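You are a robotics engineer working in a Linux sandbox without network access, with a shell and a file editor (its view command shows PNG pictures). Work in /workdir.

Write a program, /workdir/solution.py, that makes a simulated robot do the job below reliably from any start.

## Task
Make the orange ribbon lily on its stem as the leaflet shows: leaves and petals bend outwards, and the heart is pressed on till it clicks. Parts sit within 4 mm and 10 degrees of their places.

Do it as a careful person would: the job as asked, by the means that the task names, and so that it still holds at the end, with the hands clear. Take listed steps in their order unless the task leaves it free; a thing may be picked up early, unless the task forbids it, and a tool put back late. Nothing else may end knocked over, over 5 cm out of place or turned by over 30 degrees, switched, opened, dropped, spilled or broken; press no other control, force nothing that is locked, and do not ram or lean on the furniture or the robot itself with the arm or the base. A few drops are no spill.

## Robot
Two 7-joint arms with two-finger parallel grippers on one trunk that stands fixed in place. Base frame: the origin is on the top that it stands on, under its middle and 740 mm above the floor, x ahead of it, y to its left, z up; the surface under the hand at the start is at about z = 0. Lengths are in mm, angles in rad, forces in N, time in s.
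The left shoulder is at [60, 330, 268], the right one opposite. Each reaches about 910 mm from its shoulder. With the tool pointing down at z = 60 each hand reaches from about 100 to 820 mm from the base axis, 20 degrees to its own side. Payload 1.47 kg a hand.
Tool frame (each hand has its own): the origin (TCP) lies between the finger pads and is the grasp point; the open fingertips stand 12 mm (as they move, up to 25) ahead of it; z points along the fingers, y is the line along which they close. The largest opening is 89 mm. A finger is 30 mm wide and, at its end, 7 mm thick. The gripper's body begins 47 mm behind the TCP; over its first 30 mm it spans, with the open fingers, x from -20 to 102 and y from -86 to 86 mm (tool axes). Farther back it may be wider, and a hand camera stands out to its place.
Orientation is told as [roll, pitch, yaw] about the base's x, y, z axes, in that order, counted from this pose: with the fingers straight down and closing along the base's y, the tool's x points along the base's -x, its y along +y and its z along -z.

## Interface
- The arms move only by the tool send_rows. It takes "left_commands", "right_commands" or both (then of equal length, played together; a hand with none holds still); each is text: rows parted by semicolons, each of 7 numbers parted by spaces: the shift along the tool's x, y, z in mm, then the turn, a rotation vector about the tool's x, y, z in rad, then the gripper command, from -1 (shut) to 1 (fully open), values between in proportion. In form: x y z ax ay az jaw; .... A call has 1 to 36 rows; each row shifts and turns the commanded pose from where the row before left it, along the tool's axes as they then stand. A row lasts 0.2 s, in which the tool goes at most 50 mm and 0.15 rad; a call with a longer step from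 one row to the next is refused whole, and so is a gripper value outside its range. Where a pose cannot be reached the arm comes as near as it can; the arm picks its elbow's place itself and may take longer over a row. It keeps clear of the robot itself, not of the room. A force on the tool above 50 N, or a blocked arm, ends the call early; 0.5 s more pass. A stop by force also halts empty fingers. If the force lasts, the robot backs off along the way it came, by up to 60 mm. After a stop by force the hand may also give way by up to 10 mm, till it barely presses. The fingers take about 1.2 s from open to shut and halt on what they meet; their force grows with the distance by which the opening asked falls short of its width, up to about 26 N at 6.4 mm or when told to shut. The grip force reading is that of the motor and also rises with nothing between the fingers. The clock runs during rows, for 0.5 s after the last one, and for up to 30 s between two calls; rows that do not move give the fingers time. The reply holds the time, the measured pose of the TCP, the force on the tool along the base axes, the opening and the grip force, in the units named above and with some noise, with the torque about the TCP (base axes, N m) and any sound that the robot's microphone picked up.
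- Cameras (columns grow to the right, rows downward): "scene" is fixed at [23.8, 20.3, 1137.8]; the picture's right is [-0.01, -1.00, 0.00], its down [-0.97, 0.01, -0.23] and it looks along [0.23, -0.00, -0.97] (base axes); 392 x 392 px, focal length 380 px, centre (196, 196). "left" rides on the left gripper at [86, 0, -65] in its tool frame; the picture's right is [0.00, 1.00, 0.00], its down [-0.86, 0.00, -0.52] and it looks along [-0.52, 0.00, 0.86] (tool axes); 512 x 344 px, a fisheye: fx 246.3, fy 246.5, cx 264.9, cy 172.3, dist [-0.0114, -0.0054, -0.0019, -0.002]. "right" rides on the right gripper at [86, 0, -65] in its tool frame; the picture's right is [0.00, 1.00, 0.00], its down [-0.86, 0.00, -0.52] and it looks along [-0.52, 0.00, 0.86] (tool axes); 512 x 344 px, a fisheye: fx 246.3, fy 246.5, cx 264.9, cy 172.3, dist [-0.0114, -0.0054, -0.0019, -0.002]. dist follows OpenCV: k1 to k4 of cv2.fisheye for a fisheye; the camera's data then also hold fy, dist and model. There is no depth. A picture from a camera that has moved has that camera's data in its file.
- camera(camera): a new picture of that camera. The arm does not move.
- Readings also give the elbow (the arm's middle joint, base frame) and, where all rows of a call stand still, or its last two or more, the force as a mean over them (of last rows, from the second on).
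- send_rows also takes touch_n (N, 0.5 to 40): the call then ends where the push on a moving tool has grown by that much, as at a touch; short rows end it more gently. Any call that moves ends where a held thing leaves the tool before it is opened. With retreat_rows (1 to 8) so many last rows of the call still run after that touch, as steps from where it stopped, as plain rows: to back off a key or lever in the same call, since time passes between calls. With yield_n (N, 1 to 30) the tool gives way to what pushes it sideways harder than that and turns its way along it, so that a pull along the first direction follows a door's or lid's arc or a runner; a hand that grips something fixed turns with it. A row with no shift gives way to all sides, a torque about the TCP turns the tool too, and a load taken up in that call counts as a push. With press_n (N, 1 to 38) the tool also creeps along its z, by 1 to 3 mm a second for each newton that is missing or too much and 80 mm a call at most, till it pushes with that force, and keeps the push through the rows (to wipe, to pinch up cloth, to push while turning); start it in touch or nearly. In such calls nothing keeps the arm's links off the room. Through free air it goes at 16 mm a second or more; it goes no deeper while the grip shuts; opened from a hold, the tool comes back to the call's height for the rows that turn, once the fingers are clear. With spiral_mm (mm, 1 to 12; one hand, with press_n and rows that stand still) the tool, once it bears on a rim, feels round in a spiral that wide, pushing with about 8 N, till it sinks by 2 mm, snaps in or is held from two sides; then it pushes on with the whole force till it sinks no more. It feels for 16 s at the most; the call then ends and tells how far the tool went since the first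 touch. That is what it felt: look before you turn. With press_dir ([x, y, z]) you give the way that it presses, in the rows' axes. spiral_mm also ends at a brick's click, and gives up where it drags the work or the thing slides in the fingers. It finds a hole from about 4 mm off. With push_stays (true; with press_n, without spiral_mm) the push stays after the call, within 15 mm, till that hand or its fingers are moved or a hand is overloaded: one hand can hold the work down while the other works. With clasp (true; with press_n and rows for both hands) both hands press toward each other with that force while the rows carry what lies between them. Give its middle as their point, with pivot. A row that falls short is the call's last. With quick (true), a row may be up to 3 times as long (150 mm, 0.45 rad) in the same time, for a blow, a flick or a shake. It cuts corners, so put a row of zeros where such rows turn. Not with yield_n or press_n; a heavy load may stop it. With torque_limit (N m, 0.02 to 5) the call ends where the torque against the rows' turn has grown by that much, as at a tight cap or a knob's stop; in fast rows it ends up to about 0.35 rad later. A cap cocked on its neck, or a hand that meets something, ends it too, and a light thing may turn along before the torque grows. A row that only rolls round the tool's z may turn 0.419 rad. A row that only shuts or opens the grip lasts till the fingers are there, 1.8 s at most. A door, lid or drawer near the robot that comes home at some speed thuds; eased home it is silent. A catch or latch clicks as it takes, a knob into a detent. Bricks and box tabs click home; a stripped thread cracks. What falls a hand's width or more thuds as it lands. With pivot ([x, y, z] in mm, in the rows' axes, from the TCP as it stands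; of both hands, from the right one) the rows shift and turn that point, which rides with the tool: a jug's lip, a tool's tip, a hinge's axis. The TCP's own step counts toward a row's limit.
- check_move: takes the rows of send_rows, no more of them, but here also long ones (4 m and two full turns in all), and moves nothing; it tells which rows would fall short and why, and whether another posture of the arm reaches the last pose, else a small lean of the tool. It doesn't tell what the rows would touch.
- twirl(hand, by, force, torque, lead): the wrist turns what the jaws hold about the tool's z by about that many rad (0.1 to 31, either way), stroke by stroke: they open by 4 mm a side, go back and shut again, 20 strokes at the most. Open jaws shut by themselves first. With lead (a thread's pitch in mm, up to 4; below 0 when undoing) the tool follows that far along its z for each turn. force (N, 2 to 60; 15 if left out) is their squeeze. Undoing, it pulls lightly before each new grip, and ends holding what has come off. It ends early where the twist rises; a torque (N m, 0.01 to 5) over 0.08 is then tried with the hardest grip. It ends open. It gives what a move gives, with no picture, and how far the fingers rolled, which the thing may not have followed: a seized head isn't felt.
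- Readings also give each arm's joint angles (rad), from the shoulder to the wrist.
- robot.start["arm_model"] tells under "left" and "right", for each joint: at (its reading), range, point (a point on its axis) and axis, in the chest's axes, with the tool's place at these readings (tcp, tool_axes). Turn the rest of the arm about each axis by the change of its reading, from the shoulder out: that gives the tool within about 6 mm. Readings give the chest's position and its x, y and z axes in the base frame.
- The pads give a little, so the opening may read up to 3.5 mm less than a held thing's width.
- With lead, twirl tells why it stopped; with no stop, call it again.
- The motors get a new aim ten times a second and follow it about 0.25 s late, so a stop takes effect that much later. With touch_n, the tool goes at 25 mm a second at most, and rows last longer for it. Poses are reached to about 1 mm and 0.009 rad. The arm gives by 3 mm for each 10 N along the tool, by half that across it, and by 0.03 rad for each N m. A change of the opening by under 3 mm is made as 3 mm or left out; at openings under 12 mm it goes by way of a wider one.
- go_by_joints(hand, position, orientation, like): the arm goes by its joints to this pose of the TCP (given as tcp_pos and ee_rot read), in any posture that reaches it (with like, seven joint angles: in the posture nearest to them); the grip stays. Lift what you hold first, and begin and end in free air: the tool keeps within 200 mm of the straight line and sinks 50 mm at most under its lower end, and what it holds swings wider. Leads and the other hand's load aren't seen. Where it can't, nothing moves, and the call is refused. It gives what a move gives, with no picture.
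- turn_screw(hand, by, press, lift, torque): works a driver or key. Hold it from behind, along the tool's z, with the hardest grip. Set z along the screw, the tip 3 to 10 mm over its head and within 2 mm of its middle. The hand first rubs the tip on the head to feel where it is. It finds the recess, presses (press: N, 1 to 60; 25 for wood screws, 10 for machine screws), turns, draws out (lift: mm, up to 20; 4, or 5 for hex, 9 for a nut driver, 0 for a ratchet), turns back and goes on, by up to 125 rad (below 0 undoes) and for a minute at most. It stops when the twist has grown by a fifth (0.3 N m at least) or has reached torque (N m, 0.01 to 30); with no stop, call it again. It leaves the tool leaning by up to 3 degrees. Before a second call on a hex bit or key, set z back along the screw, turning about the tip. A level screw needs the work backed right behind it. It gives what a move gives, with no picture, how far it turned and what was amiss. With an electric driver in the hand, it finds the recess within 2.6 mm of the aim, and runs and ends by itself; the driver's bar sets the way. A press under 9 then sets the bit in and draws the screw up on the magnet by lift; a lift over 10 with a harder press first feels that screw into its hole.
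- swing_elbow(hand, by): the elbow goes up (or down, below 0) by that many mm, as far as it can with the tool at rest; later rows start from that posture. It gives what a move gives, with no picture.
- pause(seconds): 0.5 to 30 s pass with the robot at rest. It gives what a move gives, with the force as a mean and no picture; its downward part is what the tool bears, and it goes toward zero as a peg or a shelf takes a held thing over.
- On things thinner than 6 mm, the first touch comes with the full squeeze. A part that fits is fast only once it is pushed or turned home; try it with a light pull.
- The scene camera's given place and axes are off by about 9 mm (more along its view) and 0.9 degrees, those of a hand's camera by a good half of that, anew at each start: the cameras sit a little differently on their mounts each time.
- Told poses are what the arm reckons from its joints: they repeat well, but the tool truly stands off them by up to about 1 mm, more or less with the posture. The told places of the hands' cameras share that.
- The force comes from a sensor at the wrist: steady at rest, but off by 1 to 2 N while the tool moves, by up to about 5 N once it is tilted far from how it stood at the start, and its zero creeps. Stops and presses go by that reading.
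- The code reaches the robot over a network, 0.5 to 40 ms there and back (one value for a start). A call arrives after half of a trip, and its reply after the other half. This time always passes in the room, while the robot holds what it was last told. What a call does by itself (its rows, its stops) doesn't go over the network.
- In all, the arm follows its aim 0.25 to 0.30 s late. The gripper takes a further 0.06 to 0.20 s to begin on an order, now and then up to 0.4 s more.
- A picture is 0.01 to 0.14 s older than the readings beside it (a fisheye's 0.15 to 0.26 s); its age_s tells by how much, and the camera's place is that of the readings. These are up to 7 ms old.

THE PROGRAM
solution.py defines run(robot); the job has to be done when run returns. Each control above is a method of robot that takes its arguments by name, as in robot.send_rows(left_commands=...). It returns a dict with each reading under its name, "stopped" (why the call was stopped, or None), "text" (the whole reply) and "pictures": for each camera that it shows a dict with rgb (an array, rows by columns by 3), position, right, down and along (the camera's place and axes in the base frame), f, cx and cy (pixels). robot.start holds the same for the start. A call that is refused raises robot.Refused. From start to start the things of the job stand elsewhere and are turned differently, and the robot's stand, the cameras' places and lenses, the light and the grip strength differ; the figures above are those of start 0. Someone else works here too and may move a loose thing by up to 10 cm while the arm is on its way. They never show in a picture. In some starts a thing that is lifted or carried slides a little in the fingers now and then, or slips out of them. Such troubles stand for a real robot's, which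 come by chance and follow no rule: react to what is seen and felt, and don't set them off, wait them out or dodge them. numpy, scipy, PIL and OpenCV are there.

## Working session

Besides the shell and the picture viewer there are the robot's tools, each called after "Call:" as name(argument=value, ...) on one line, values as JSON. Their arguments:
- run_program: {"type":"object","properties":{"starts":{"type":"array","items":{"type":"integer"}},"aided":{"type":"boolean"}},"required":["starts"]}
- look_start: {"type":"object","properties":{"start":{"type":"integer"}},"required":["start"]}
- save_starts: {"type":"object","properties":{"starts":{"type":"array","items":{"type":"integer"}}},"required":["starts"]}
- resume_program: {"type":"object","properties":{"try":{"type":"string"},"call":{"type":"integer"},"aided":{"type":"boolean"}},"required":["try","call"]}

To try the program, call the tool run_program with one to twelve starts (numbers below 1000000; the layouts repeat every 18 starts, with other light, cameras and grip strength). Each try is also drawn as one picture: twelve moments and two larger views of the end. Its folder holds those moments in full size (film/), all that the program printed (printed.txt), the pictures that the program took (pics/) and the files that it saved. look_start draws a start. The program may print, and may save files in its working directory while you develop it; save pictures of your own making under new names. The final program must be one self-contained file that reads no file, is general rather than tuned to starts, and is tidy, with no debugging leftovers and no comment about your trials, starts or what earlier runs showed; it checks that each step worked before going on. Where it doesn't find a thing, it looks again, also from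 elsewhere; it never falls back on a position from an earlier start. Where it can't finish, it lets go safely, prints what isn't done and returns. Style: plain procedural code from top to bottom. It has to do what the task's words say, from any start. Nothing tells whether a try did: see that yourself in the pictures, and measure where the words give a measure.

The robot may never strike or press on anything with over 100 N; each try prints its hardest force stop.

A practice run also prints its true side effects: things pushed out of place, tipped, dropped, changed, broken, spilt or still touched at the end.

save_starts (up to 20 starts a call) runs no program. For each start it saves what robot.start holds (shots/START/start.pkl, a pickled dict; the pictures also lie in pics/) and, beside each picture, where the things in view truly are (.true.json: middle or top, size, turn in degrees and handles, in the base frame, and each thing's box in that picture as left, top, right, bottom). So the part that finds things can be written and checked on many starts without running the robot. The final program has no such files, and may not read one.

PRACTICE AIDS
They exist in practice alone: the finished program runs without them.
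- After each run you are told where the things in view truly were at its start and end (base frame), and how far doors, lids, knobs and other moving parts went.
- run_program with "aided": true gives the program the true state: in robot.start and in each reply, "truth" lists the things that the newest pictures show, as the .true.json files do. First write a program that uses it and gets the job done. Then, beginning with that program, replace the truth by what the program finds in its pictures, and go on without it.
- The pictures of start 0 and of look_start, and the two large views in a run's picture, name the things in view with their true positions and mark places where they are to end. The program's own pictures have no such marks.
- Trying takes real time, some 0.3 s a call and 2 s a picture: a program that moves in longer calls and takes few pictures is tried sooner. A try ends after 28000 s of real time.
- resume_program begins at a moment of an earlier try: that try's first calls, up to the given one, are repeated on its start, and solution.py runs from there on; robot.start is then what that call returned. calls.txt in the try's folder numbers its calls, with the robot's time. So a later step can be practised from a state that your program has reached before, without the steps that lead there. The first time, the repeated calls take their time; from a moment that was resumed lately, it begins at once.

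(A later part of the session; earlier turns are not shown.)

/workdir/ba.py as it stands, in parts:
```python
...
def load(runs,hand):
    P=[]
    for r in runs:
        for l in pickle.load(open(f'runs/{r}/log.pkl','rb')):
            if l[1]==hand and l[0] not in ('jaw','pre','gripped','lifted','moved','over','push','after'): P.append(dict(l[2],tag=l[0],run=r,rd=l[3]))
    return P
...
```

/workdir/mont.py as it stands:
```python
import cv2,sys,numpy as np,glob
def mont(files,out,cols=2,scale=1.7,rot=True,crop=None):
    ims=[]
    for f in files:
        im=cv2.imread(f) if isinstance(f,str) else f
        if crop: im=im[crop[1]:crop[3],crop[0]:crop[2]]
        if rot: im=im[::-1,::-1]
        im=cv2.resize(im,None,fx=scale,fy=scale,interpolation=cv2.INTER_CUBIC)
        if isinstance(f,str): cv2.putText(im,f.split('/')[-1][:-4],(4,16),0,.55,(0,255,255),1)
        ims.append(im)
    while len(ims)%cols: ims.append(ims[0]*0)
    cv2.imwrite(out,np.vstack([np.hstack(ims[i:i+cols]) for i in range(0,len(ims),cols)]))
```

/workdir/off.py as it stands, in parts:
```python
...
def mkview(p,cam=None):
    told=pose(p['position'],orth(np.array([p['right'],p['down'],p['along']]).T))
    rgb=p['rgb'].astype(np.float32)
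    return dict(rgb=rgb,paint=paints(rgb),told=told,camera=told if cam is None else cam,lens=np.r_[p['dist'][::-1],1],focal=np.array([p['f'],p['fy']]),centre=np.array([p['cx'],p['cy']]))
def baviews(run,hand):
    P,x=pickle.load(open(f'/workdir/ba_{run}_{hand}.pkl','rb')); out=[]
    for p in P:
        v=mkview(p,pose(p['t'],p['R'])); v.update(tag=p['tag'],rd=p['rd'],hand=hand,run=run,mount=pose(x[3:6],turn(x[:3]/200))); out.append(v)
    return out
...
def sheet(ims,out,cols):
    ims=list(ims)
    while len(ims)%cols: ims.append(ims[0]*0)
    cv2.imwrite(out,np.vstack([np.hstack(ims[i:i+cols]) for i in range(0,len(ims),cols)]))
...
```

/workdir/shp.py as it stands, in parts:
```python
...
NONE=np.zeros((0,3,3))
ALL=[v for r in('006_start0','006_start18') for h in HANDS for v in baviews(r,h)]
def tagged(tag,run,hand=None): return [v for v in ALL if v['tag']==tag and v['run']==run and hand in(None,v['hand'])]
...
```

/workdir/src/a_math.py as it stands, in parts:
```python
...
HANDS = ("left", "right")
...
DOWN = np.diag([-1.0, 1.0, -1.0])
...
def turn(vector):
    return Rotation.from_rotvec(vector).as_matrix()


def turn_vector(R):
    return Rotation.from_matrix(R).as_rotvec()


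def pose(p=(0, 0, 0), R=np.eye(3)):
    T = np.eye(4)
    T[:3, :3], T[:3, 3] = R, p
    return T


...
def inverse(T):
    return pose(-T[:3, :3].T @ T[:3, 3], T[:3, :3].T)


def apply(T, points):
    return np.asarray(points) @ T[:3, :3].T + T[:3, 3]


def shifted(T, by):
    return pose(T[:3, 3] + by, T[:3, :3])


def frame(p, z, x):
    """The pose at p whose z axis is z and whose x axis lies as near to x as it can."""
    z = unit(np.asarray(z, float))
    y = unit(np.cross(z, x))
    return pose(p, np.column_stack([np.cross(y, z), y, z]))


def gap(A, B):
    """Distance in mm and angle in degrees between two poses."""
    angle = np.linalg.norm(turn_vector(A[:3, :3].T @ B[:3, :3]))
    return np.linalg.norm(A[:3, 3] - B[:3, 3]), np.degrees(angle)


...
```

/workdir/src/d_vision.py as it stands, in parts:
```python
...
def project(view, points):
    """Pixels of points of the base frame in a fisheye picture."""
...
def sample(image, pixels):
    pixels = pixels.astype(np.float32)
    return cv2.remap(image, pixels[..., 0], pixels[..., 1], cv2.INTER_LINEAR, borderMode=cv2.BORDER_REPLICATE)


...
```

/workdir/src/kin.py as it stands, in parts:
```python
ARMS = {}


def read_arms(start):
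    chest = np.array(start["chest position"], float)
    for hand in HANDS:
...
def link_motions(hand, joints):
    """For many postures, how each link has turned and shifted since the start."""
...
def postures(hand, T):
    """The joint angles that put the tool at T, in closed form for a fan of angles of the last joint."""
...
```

```bash
cd /workdir && python - <<'E'
from mont import *
ims=[]
for i in range(18):
    im=cv2.imread(f'shots/{i}/pics/000_scene.png'); im=cv2.resize(im,(330,330),interpolation=cv2.INTER_AREA); cv2.putText(im,str(i),(4,16),0,.6,(0,255,255),2); ims.append(im)
mont(ims,'v/a.png',6,1,False)
E
python - <<'E'
import pickle,numpy as np
s=pickle.load(open('/workdir/shots/0/start.pkl','rb')); print(s['arm_model']['left']['range']); 
for i in range(18):
    s=pickle.load(open(f'/workdir/shots/{i}/start.pkl','rb')); p=s['pictures']['scene']; print(i,s['left_tcp_pos'],s['right_tcp_pos'],np.round(p['position']),s['chest position'],np.round(s['arm_model']['left']['point'][1]),np.round(s['arm_model']['right']['point'][1]))
E
```

```text
[[-3.05433, 3.05433], [-2.02458, 2.05949], [-3.05433, 3.05433], [-0.05236, 3.15905], [-3.05433, 3.05433], [-1.65806, 3.10669], [-3.05433, 3.05433]]
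0 [366.7, 137.4, 361.1] [428.3, -173.5, 267.7] [  24.   20. 1138.] [-0.2, 0.1, 268.2] [ 60. 330.   0.] [  60. -330.    0.]
1 [379.7, 95.0, 316.8] [392.8, -245.4, 302.0] [ -84.    6. 1092.] [0.1, 0.1, 267.9] [ 60. 330.   0.] [  60. -330.    0.]
2 [375.7, 270.2, 347.7] [445.5, -127.6, 280.8] [103. 863. 712.] [0.1, -0.1, 268.0] [ 60. 330.   0.] [  60. -330.    0.]
3 [350.3, 174.9, 359.4] [441.5, -138.4, 286.8] [  46. -185. 1089.] [0.0, 0.1, 267.9] [ 60. 330.   0.] [  60. -330.    0.]
4 [185.7, 710.7, 364.5] [390.0, 36.6, 327.9] [-370. 1179.  920.] [0.1, -0.1, 268.1] [ 60. 330.   0.] [  60. -330.    0.]
5 [427.8, 476.9, 268.9] [462.9, -25.3, 320.1] [  5. 769. 798.] [-0.1, 0.0, 268.1] [ 60. 330.   0.] [  60. -330.    0.]
6 [462.9, 1.5, 270.1] [417.9, -434.0, 263.9] [ -41. -729.  808.] [0.0, -0.0, 268.1] [ 60. 330.   0.] [  60. -330.    0.]
7 [387.8, 252.2, 353.0] [458.0, -66.7, 270.7] [ -16.   -3. 1105.] [-0.1, 0.1, 268.0] [ 60. 330.   0.] [  60. -330.    0.]
8 [376.1, 270.0, 364.1] [459.9, -52.3, 259.5] [-94.  10. 775.] [-0.2, -0.1, 268.1] [ 60. 330.   0.] [  60. -330.    0.]
9 [457.3, 276.0, 262.9] [380.5, -93.8, 324.5] [ -48.  116. 1112.] [0.0, -0.2, 268.0] [ 60. 330.   0.] [  60. -330.    0.]
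10 [369.2, 130.4, 339.1] [417.0, -200.4, 257.4] [  44. -167. 1119.] [-0.1, 0.1, 268.0] [ 60. 330.   0.] [  60. -330.    0.]
11 [440.7, 424.7, 274.0] [490.2, -25.4, 342.2] [  8. 872. 732.] [0.0, 0.1, 267.9] [ 60. 330.   0.] [  60. -330.    0.]
12 [465.1, 289.4, 273.4] [374.5, -113.6, 342.1] [  18.  -68. 1117.] [-0.2, 0.1, 268.0] [ 60. 330.   0.] [  60. -330.    0.]
13 [382.1, 87.0, 306.7] [433.0, -252.7, 332.4] [  -8. -195. 1130.] [-0.1, 0.0, 268.0] [ 60. 330.   0.] [  60. -330.    0.]
14 [407.6, 220.1, 272.5] [450.9, -104.3, 269.2] [-83.  -0. 784.] [-0.0, 0.0, 267.8] [ 60. 330.   0.] [  60. -330.    0.]
15 [489.9, 293.0, 255.9] [375.5, -111.7, 306.9] [ -49.  223. 1095.] [0.1, -0.0, 268.1] [ 60. 330.   0.] [  60. -330.    0.]
16 [372.6, 275.0, 364.6] [438.9, -147.8, 296.9] [  -3. -100. 1127.] [0.2, -0.0, 268.1] [ 60. 330.   0.] [  60. -330.    0.]
17 [367.8, 135.1, 319.1] [439.7, -143.9, 283.8] [ 46. 846. 656.] [-0.0, -0.1, 268.1] [ 60. 330.   0.] [  60. -330.    0.]
```

View /workdir/v/a.png

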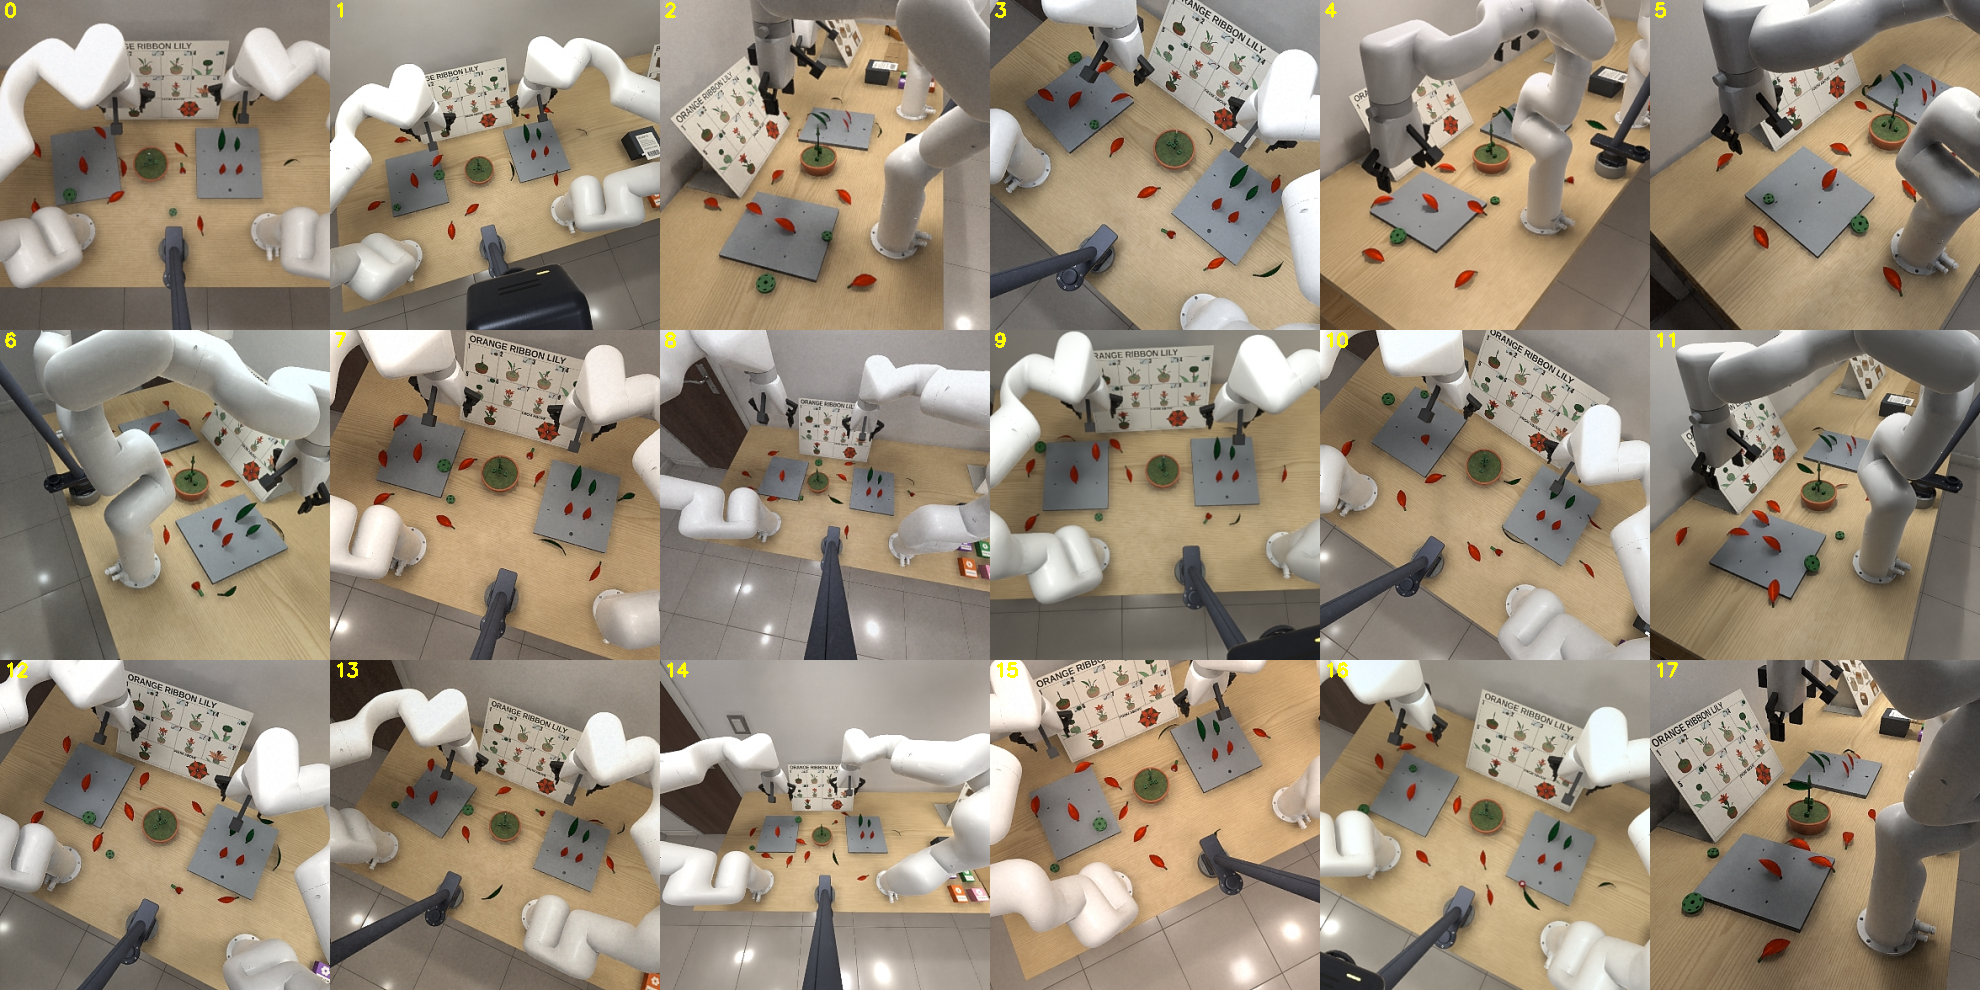

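```bash
cd /workdir && python - <<'E'
s=open('src/kin.py').read()
s='''

# ---------------------------------------------------------------- the arms' joints and bulk

'''+s+'''

def tool_poses(hand, joints):
    R, p = link_motions(hand, joints)[6]
    T = np.tile(np.eye(4), (len(joints), 1, 1))
    T[:, :3, :3], T[:, :3, 3] = R, p
    return T @ ARMS[hand]["tool"]


def arm_balls(hand, joints):
    """Centres and radii of balls that cover the arm from its foot to the fingertips, for many postures."""
    arm = ARMS[hand]
    shoulder, upper, elbow, wrist = arm["point"][1:5]
    forearm = arm["axis"][4] * np.sign(arm["axis"][4] @ (wrist - elbow))
    rise = arm["axis"][2] * np.sign(arm["axis"][2] @ (elbow - shoulder))
    balls = [(0, shoulder * (1, 1, share), 70) for share in (0.1, 0.4, 0.7)]
    balls += [(1, shoulder + rise * along, 75) for along in (0, 90, 180, 270)] + [(2, elbow, 90)]
    balls += [(3, wrist - forearm * back, radius) for back, radius in ((300, 70), (230, 60), (160, 55), (90, 60), (0, 70))]
    balls += [(6, apply(arm["tool"], p), radius) for p, radius in HAND_BALLS]
    motions = link_motions(hand, joints)
    centres = np.stack([motions[link][0] @ p + motions[link][1] for link, p, _ in balls], 1)
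    return centres, np.array([radius for *_, radius in balls], float)
'''
s=s.replace('ARMS = {}\n','''ARMS = {}
TRUNK, ELBOW, WRIST, GRIPPER = 7, 8, 12, 16
HAND_BALLS = (((0, 0, -247), 60), ((0, 0, -190), 50), ((0, 0, -130), 50), ((0, 0, -75), 60), ((85, 0, -80), 40),
              ((0, 45, -35), 45), ((0, -45, -35), 45), ((0, 0, 10), 50))
''')
open('src/e_arms.py','w').write(s)
E
rm src/kin.py
cat > src/f_room.py <<'E'


# ---------------------------------------------------------------- room to move

SOLIDS = {}


def box_distance(points, low, high):
    """Distance from a box, negative inside it."""
    beyond = np.maximum(np.subtract(low, points), np.subtract(points, high))
    return np.linalg.norm(np.maximum(beyond, 0), axis=-1) + np.minimum(beyond.max(-1), 0)


def solid_distance(points, names=None):
    return np.min([box_distance(apply(inverse(T), points), low, high)
                   for name, (T, low, high) in SOLIDS.items() if names is None or name in names], 0)


def set_up_room(start):
    """What is there before anything has been seen: the top, the camera's stand, and a layer not yet looked into."""
    SOLIDS.clear()
    SOLIDS["table"] = pose(), (-2000, -2000, -100), (2000, 2000, 0)
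    SOLIDS["stand"] = pose(), (-150, -60, 0), (75, 60, 110)
    SOLIDS["pole"] = pose(), (-150, -35, 0), (15, 35, 1200)
    SOLIDS["camera"] = pose(start["pictures"]["scene"]["position"]), (-90, -90, -40), (90, 90, 100)
    SOLIDS["unknown"] = pose(), (170, -2000, 0), (2000, 2000, 200)


def arm_room(hand, joints, last=None):
    """For many postures, the room left between the arm (up to a ball) and the solids, the other arm and itself."""
    centres, radii = arm_balls(hand, joints)
    others, other_radii = arm_balls(other(hand), joints_now(other(hand))[None])
    moving, far = slice(TRUNK - 2, last), slice(WRIST, None)
    solid = solid_distance(centres[:, moving]) - radii[moving]
    mutual = np.linalg.norm(centres[:, moving, None] - others, axis=-1) - radii[moving, None] - other_radii
    own = np.linalg.norm(centres[:, far, None] - centres[:, None, :TRUNK], axis=-1) - radii[far, None] - radii[:TRUNK]
    return np.minimum(solid.min(1), mutual.min((1, 2))), own.min((1, 2))


def good_postures(hand, T):
    """The postures for a tool pose that keep the arm clear, with their costs, the best first."""
    joints = postures(hand, T)
    if len(joints):
        limits = ARMS[hand]["range"]
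        slack = np.minimum(joints - limits[:, 0], limits[:, 1] - joints).min(1)
        room, own = arm_room(hand, joints, GRIPPER)
        height = arm_balls(hand, joints)[0][:, ELBOW - 1, 2]
        cost = (2 - height / 300 + 10 * np.maximum(0, 0.35 - slack) + np.maximum(0, 50 - own) / 15
                + np.maximum(0, 40 - room) / 10 + 0.2 * np.abs(joints[:, 2]) + 0.5 * np.maximum(0, abs(joints[:, 4]) - 1.5)
                + 0.3 * np.maximum(0, np.abs(joints[:, 0]) - 1.8) + 4 * np.maximum(0, 0.75 - joints[:, 3]))
        order = [k for k in np.argsort(cost) if room[k] > 5 and own[k] > -10 and slack[k] > 0.05]
        return joints[order], cost[order]
    return joints, np.zeros(0)
E
cat > src/g_motion.py <<'E'


# ---------------------------------------------------------------- moving the arms

STATE = {}
FULL_OPENING = 89.0


def other(hand):
    return HANDS[1 - HANDS.index(hand)]


def side(hand):
    return 1 - 2 * HANDS.index(hand)


def reading(hand, name):
    return np.array(STATE["reply"][f"{hand}_{name}"], float)


def joints_now(hand):
    return reading(hand, "joint angles")


def tcp_now(hand):
    return pose(reading(hand, "tcp_pos"), Rotation.from_euler("xyz", reading(hand, "ee_rot")).as_matrix() @ DOWN)


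def tool_now(hand):
    """The frame between the finger pads, which the camera sees a little off the told TCP."""
    return tcp_now(hand) @ pose(STATE[hand]["offset"])


def aim(hand):
    """The commanded pose of the frame between the finger pads."""
    return STATE[hand]["aim"] @ pose(STATE[hand]["offset"])


def rows_through(hand, poses, step, angle=0.14):
    rows, here = [], STATE[hand]["aim"]
    for T in poses:
        T = T @ pose(-STATE[hand]["offset"])
        way, rotation = T[:3, 3] - here[:3, 3], turn_vector(here[:3, :3].T @ T[:3, :3])
        count = int(max(1, np.ceil(np.linalg.norm(way) / step), np.ceil(np.linalg.norm(rotation) / angle)))
        for k in range(count):
            rows.append(np.r_[way @ here[:3, :3] @ turn(rotation * k / count), rotation] / count)
        here = T
    return rows, here


def commands(hand, rows):
    jaw = 2 * STATE[hand]["opening"] / FULL_OPENING - 1
    return {f"{hand}_commands": "; ".join(" ".join(f"{value:.6f}" for value in (*row, jaw)) for row in rows)}


def reachable(hand, *poses):
    rows, _ = rows_through(hand, poses, 150, 0.5)
    return "every row" in STATE["robot"].check_move(**commands(hand, rows))["text"]


def move(hand, *poses, step=40, still=2, **options):
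    """Go through the poses on straight lines and come to rest; tell whether the last one was reached."""
    rows, end = rows_through(hand, poses, step)
    rows += [np.zeros(6)] * still
    for first in range(0, len(rows), 36):
        STATE["reply"] = STATE["robot"].send_rows(**commands(hand, rows[first:first + 36]), **options)
        if STATE["reply"]["stopped"]:
            break
    distance, angle = gap(tcp_now(hand), end)
    arrived = not STATE["reply"]["stopped"] and distance < 9 and angle < 4
    STATE[hand]["aim"] = end if arrived else tcp_now(hand)
    return arrived


def set_opening(hand, opening):
    STATE[hand]["opening"] = float(np.clip(opening, 0, FULL_OPENING))
    move(hand, still=4)


def swing(hand, T, joints):
    """Go to a pose by the joints, in a given posture."""
    tcp = T @ pose(-STATE[hand]["offset"])
    try:
        STATE["reply"] = STATE["robot"].go_by_joints(
            hand=hand, position=tcp[:3, 3].tolist(), like=joints.tolist(),
            orientation=Rotation.from_matrix(tcp[:3, :3] @ DOWN).as_euler("xyz").tolist())
    except STATE["robot"].Refused:
        return False
    arrived = gap(tcp_now(hand), tcp)[0] < 5
    STATE[hand]["aim"] = tcp if arrived else tcp_now(hand)
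    return arrived


def raised(hand, T, joints, height):
    """The pose straight above T at that height, or as high as the arm keeps its posture, and that posture."""
    for _ in range(8):
        above = shifted(T, Z * min(60, height - T[2, 3]))
        choices = postures(hand, above) if height > T[2, 3] + 1 else []
        if not len(choices):
            break
        nearest = choices[np.linalg.norm(choices - joints, axis=1).argmin()]
        if np.abs(nearest - joints).max() > 0.6 or arm_room(hand, nearest[None])[1][0] < -10:
            break
        T, joints = above, nearest
    return T, joints


def clear_swing(hand, stations):
    """Is the way free, with the joints running straight from each of these postures to the next?"""
    for start, end in zip(stations, stations[1:]):
        way = np.linspace(start, end, int(np.abs(end - start).max() / 0.08) + 2)
        room, own = arm_room(hand, way)
        tool = tool_poses(hand, way)[:, :3, 3]
        astray = np.linalg.norm(tool - np.linspace(tool[0], tool[-1], len(tool)), axis=1).max()
        if room.min() < min(25, room[0] - 2, room[-1] - 2) or own.min() < min(15, own[0] - 2, own[-1] - 2):
            return False
        if astray > 170 or tool[:, 2].min() < min(tool[0, 2], tool[-1, 2]) - 35:
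            return False
    return True


def swings_between(hand, start, end):
    """Lists of postures that lead clear from one posture to another: the straight way first, then detours."""
    if clear_swing(hand, [start, end]):
        yield []
    generator = np.random.default_rng(0)
    for attempt in range(60):
        shares = (0.5,) if attempt % 2 == 0 else (0.33, 0.67)
        stations = [start + (end - start) * share for share in shares]
        for station in stations:
            station += generator.normal(0, 0.02 * min(attempt // 2, 20), 7)
        limits = ARMS[hand]["range"]
        stations = [np.clip(station, limits[:, 0] + 0.1, limits[:, 1] - 0.1) for station in stations]
        if clear_swing(hand, [start, *stations, end]):
            yield stations


def travel(hand, T, joints=None, onward=()):
    """Go to a pose in free air, over everything that stands; the onward poses must be in reach from there."""
    choices = good_postures(hand, T)[0] if joints is None else joints[None]
    if not len(choices):
        return False
    goal = choices[0]
    for height in (290, 380):
        top, _ = raised(hand, aim(hand), joints_now(hand), height)
        if top[2, 3] > aim(hand)[2, 3] + 1:
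            move(hand, top, still=0)
        above, posture = raised(hand, T, goal, height)
        for _, stations in zip(range(3), swings_between(hand, joints_now(hand), posture)):
            start = joints_now(hand)
            way = [(tool_poses(hand, station[None])[0], station) for station in stations] + [(above, posture)]
            if all(swing(hand, *leg) for leg in way):
                return reachable(hand, T, *onward) and move(hand, T)
            if np.abs(joints_now(hand) - start).max() > 0.05:
                break
    return False


def park(hand):
    resting = pose((230, 520 * side(hand), 400), turn(Z * 0.7 * side(hand)) @ DOWN)
    return gap(aim(hand), resting)[0] < 5 or travel(hand, resting)


def begin(robot):
    STATE.update(robot=robot, reply=robot.start)
    read_arms(robot.start)
    set_up_room(robot.start)
    for hand in HANDS:
        STATE[hand] = dict(aim=tcp_now(hand), opening=FULL_OPENING, offset=np.zeros(3), correction=pose(),
                           mount=frame((86, 0, -65), (-0.517, 0, 0.856), Y))
E
cat > x5.py <<'E'

import pickle
LOG=[]
def snap(h,tag):
    p=STATE['robot'].camera(camera=h)['pictures'][h]; LOG.append((tag,h,p,{k:v for k,v in STATE['reply'].items() if k not in('pictures','truth','text')}))
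SURVEY=((420,70,0,55),(400,60,170,70),(250,120,-10,85),(330,250,-90,60),(430,220,45,60),(400,330,0,75),(400,360,175,75),(330,430,90,70),(370,600,0,80),(330,600,-90,65),(290,620,170,75),(180,640,90,80))
def run(robot):
    begin(robot)
    park('right')
    for h in HANDS:
        for x,y,yaw,el in SURVEY:
            T=pose((x,y*side(h),290),turn(Z*np.radians(yaw*side(h)))@turn(Y*np.radians(el-59))@DOWN)
            if travel(h,T): snap(h,'survey')
            else: print('failed',h,x,y,yaw,el)
        print('park',park(h),STATE['reply']['time_s'])
    if abs(robot.start['left_tcp_pos'][0]-366.7)<1.5 and abs(robot.start['left_tcp_pos'][1]-137.4)<1.5:
      for yaw in (0,90,135,-90):
        if not travel('right',pose((330,-100,330),turn(Z*np.radians(yaw))@DOWN)): print('no r',yaw); continue
        R=turn(Z*np.radians(-90))@turn(Y*np.radians(5-59))@DOWN
        for d,z in((260,390),(380,560)):
          M=STATE['left']['mount']; T=pose(np.array([330,-100,z])-d*R@M[:3,2]-R@M[:3,3],R)
          if not travel('left',T): print('no l'); continue
          for w in ((89,30,5) if d<300 else (5,)):
            set_opening('right',w); snap('left','grip')
    pickle.dump((LOG,robot.start['arm_model'],robot.start['chest position']),open('log.pkl','wb'))
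E
cat src/a_math.py src/e_arms.py src/f_room.py src/g_motion.py x5.py > solution.py; python -c "import solution"
```

```text
(no output)
```

Call:
run_program(starts=[0])

```text
start 0: the program ran to its end; ended at 231 s after 176 calls; force stops 0; side effects: none; picture: runs/007_start0/film.png
truly, at the start (base frame, mm): flower pot middle [292.0, 78.0, 86.0], turned -78.0 degrees; long satin leaf middle [501.0, -248.0, 2.0], turned -56.0 degrees; long satin leaf middle [377.0, -171.0, 41.0], turned 0.0 degrees; short satin leaf middle [367.0, -229.0, 25.0], turned 0.0 degrees; short satin leaf middle [300.0, -429.0, 3.0], turned 147.0 degrees; large petal ring middle [186.0, 359.0, 21.0], turned 92.0 degrees; wide satin petal middle [357.0, 496.0, 1.0], turned -154.0 degrees; wide satin petal middle [288.0, 312.0, 29.0], turned 9.0 degrees; wide satin petal middle [415.0, 270.0, 9.0], turned -157.0 degrees; wide satin petal middle [178.0, 200.0, 6.0], turned -54.0 degrees; wide satin petal middle [288.0, 188.0, 3.0], turned 157.0 degrees; wide satin petal middle [140.0, 474.0, 1.0], turned -160.0 degrees; small petal ring middle [127.0, 0.0, 7.0], turned 14.0 degrees; upright satin petal middle [82.0, -98.0, 2.0], turned -52.0 degrees; upright satin petal middle [273.0, -171.0, 38.0], turned 0.0 degrees; upright satin petal middle [273.0, -229.0, 38.0], turned 0.0 degrees
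truly, at the end (base frame, mm): flower pot middle [292.0, 78.0, 86.0], turned -78.0 degrees; long satin leaf middle [501.0, -248.0, 2.0], turned -56.0 degrees; long satin leaf middle [377.0, -171.0, 41.0], turned 0.0 degrees; short satin leaf middle [367.0, -229.0, 25.0], turned 0.0 degrees; short satin leaf middle [300.0, -429.0, 3.0], turned 147.0 degrees; large petal ring middle [186.0, 359.0, 21.0], turned 92.0 degrees; wide satin petal middle [357.0, 496.0, 1.0], turned -154.0 degrees; wide satin petal middle [288.0, 312.0, 29.0], turned 9.0 degrees; wide satin petal middle [415.0, 270.0, 9.0], turned -157.0 degrees; wide satin petal middle [178.0, 200.0, 6.0], turned -54.0 degrees; wide satin petal middle [288.0, 188.0, 3.0], turned 157.0 degrees; wide satin petal middle [140.0, 474.0, 1.0], turned -160.0 degrees; small petal ring middle [127.0, 0.0, 7.0], turned 14.0 degrees; upright satin petal middle [82.0, -98.0, 2.0], turned -52.0 degrees; upright satin petal middle [273.0, -171.0, 38.0], turned 0.0 degrees; upright satin petal middle [273.0, -229.0, 38.0], turned 0.0 degrees
park True 78.5
park True 153.9
```

```bash
cd /workdir && cat > t.py <<'E'
from off import *
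LOG,_,_=pickle.load(open('runs/007_start0/log.pkl','rb'))
sheet([cv2.resize(l[2]['rgb'][::-1,::-1,::-1],None,fx=.75,fy=.75,interpolation=cv2.INTER_AREA) for l in LOG if l[0]=='survey'],'v/a.png',4)
G=[l for l in LOG if l[0]=='grip']; print(len(G))
sheet([cv2.resize((255*(l[2]['rgb'][::-1,::-1,::-1]/255)**.6).astype(np.uint8)[20:330,110:400],None,fx=1.25,fy=1.25) for l in G],'v/b.png',4)
E
python t.py
```

```text
16
```

View /workdir/v/a.png

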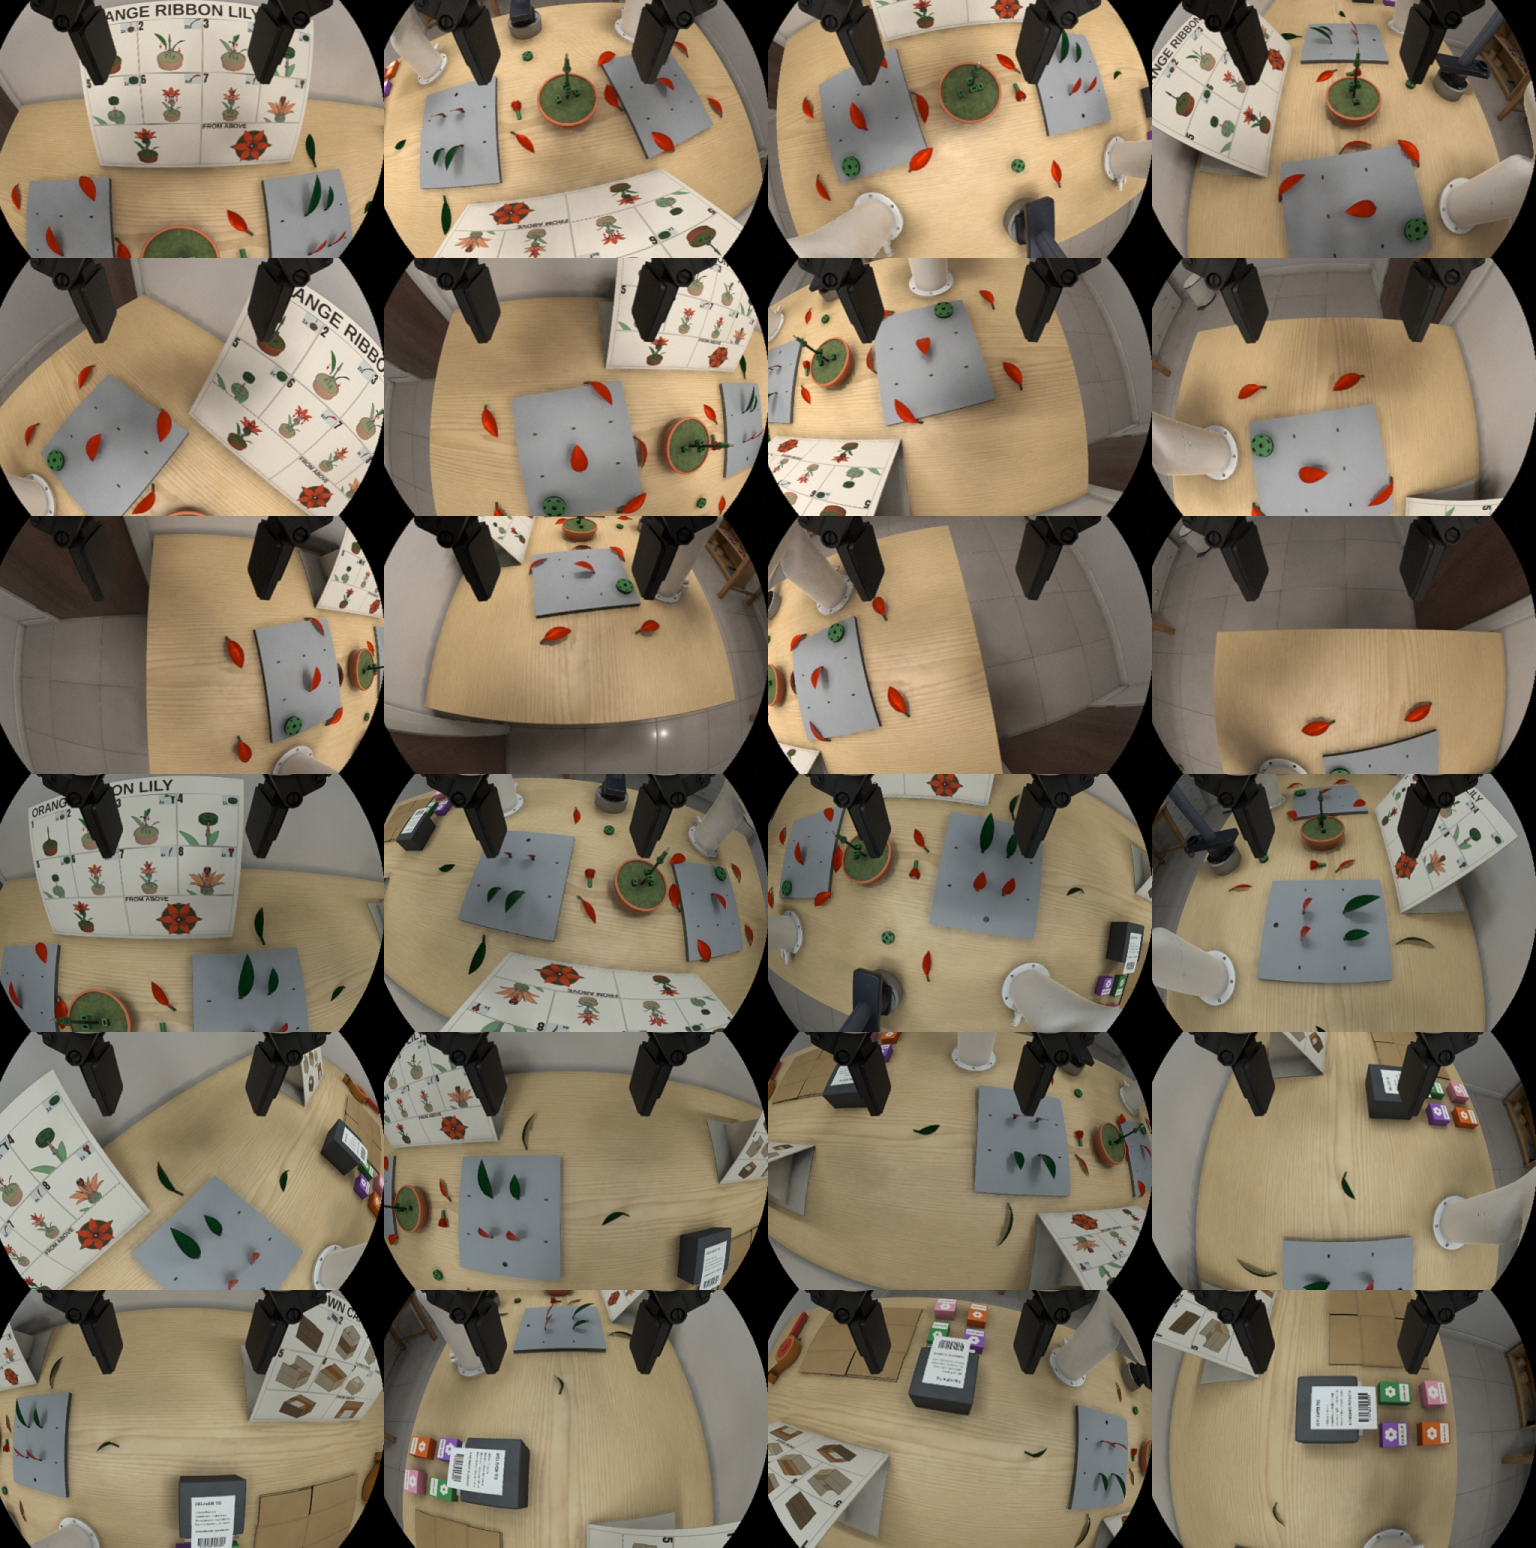

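View /workdir/v/b.png

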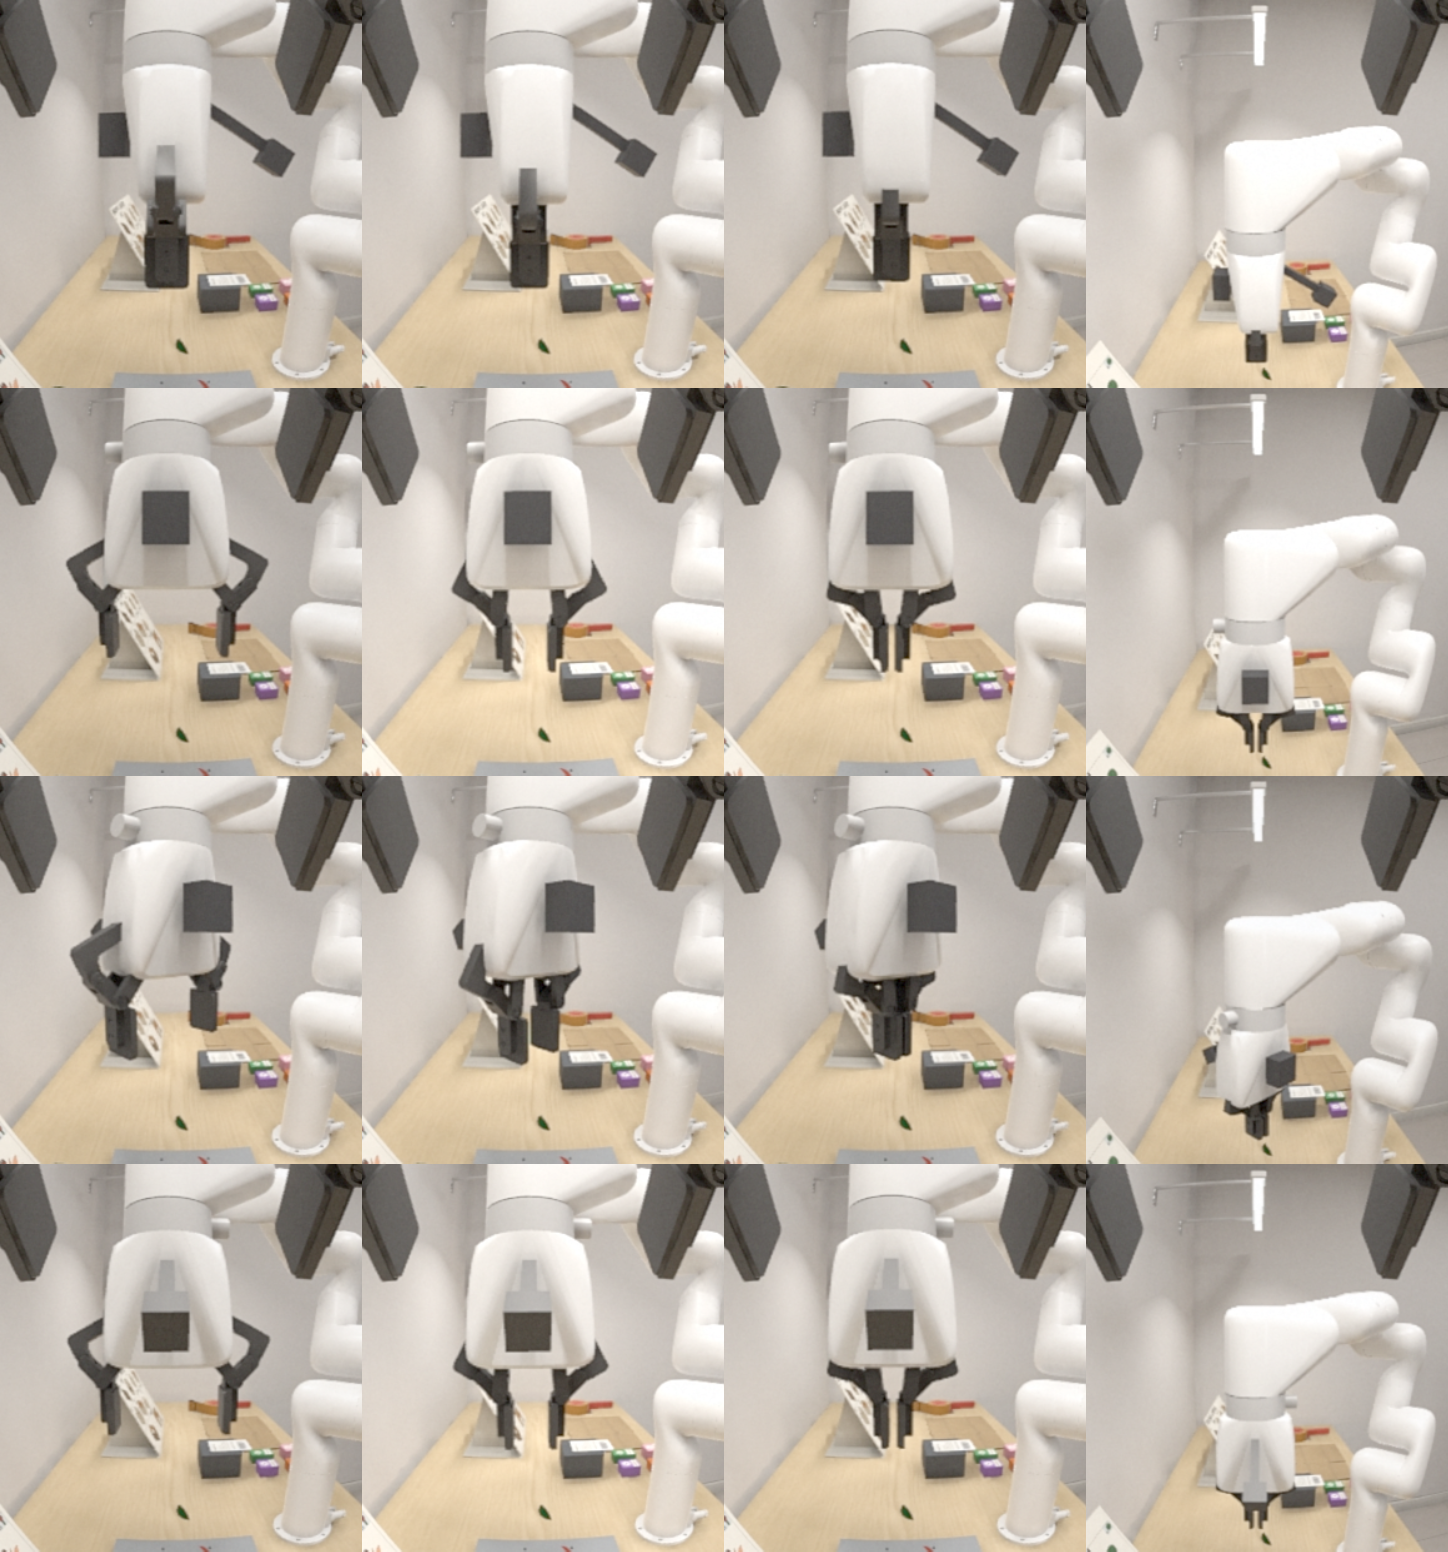

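```bash
cd /workdir && cat > t.py <<'E'
from off import *
LOG,_,_=pickle.load(open('runs/007_start0/log.pkl','rb'))
def rpy(r): return Rotation.from_euler('xyz',r).as_matrix()@DOWN
M=baviews('006_start0','left')[0]['mount']
G=[l for l in LOG if l[0]=='grip']; ims=[]
for i,ax in((2,X),(4,Y),(5,Y),(6,Y),(3,X),(7,Y)):
    l=G[i]; v=mkview(l[2]); v['camera']=v['told']@M; T=pose(l[3]['right_tcp_pos'],rpy(l[3]['right_ee_rot']))@pose((0,0,-2))
    k=2.4 if i not in(3,7) else 1.35; W=520
    a,b=np.meshgrid((np.arange(W)-W/2)/k,(np.arange(W)-W+90)/k); P=a[...,None]*ax+b[...,None]*Z
    im=(255*(sample(v['rgb'],project(v,apply(T,P)))/255)**.8).astype(np.uint8)[:,:,::-1].copy(); st=20 if k>2 else 50
    for u in range(-400,200,st):
        x=int(u*k+W/2); y=int(u*k+W-90); o=im.copy(); cv2.line(o,(x,0),(x,W),(255,0,0),1); cv2.line(o,(0,y),(W,y),(255,0,0),1); im=cv2.addWeighted(im,.7,o,.3,0)
        cv2.putText(im,str(u),(x-8,W-5),0,.35,(0,0,255),1); cv2.putText(im,str(u),(0,y),0,.35,(0,0,255),1)
    ims.append(im); print(l[3]['right_opening'])
sheet(ims,'v/a.png',3)
E
python t.py
```

```text
4.8
88.9
30.4
4.8
4.8
4.8
```

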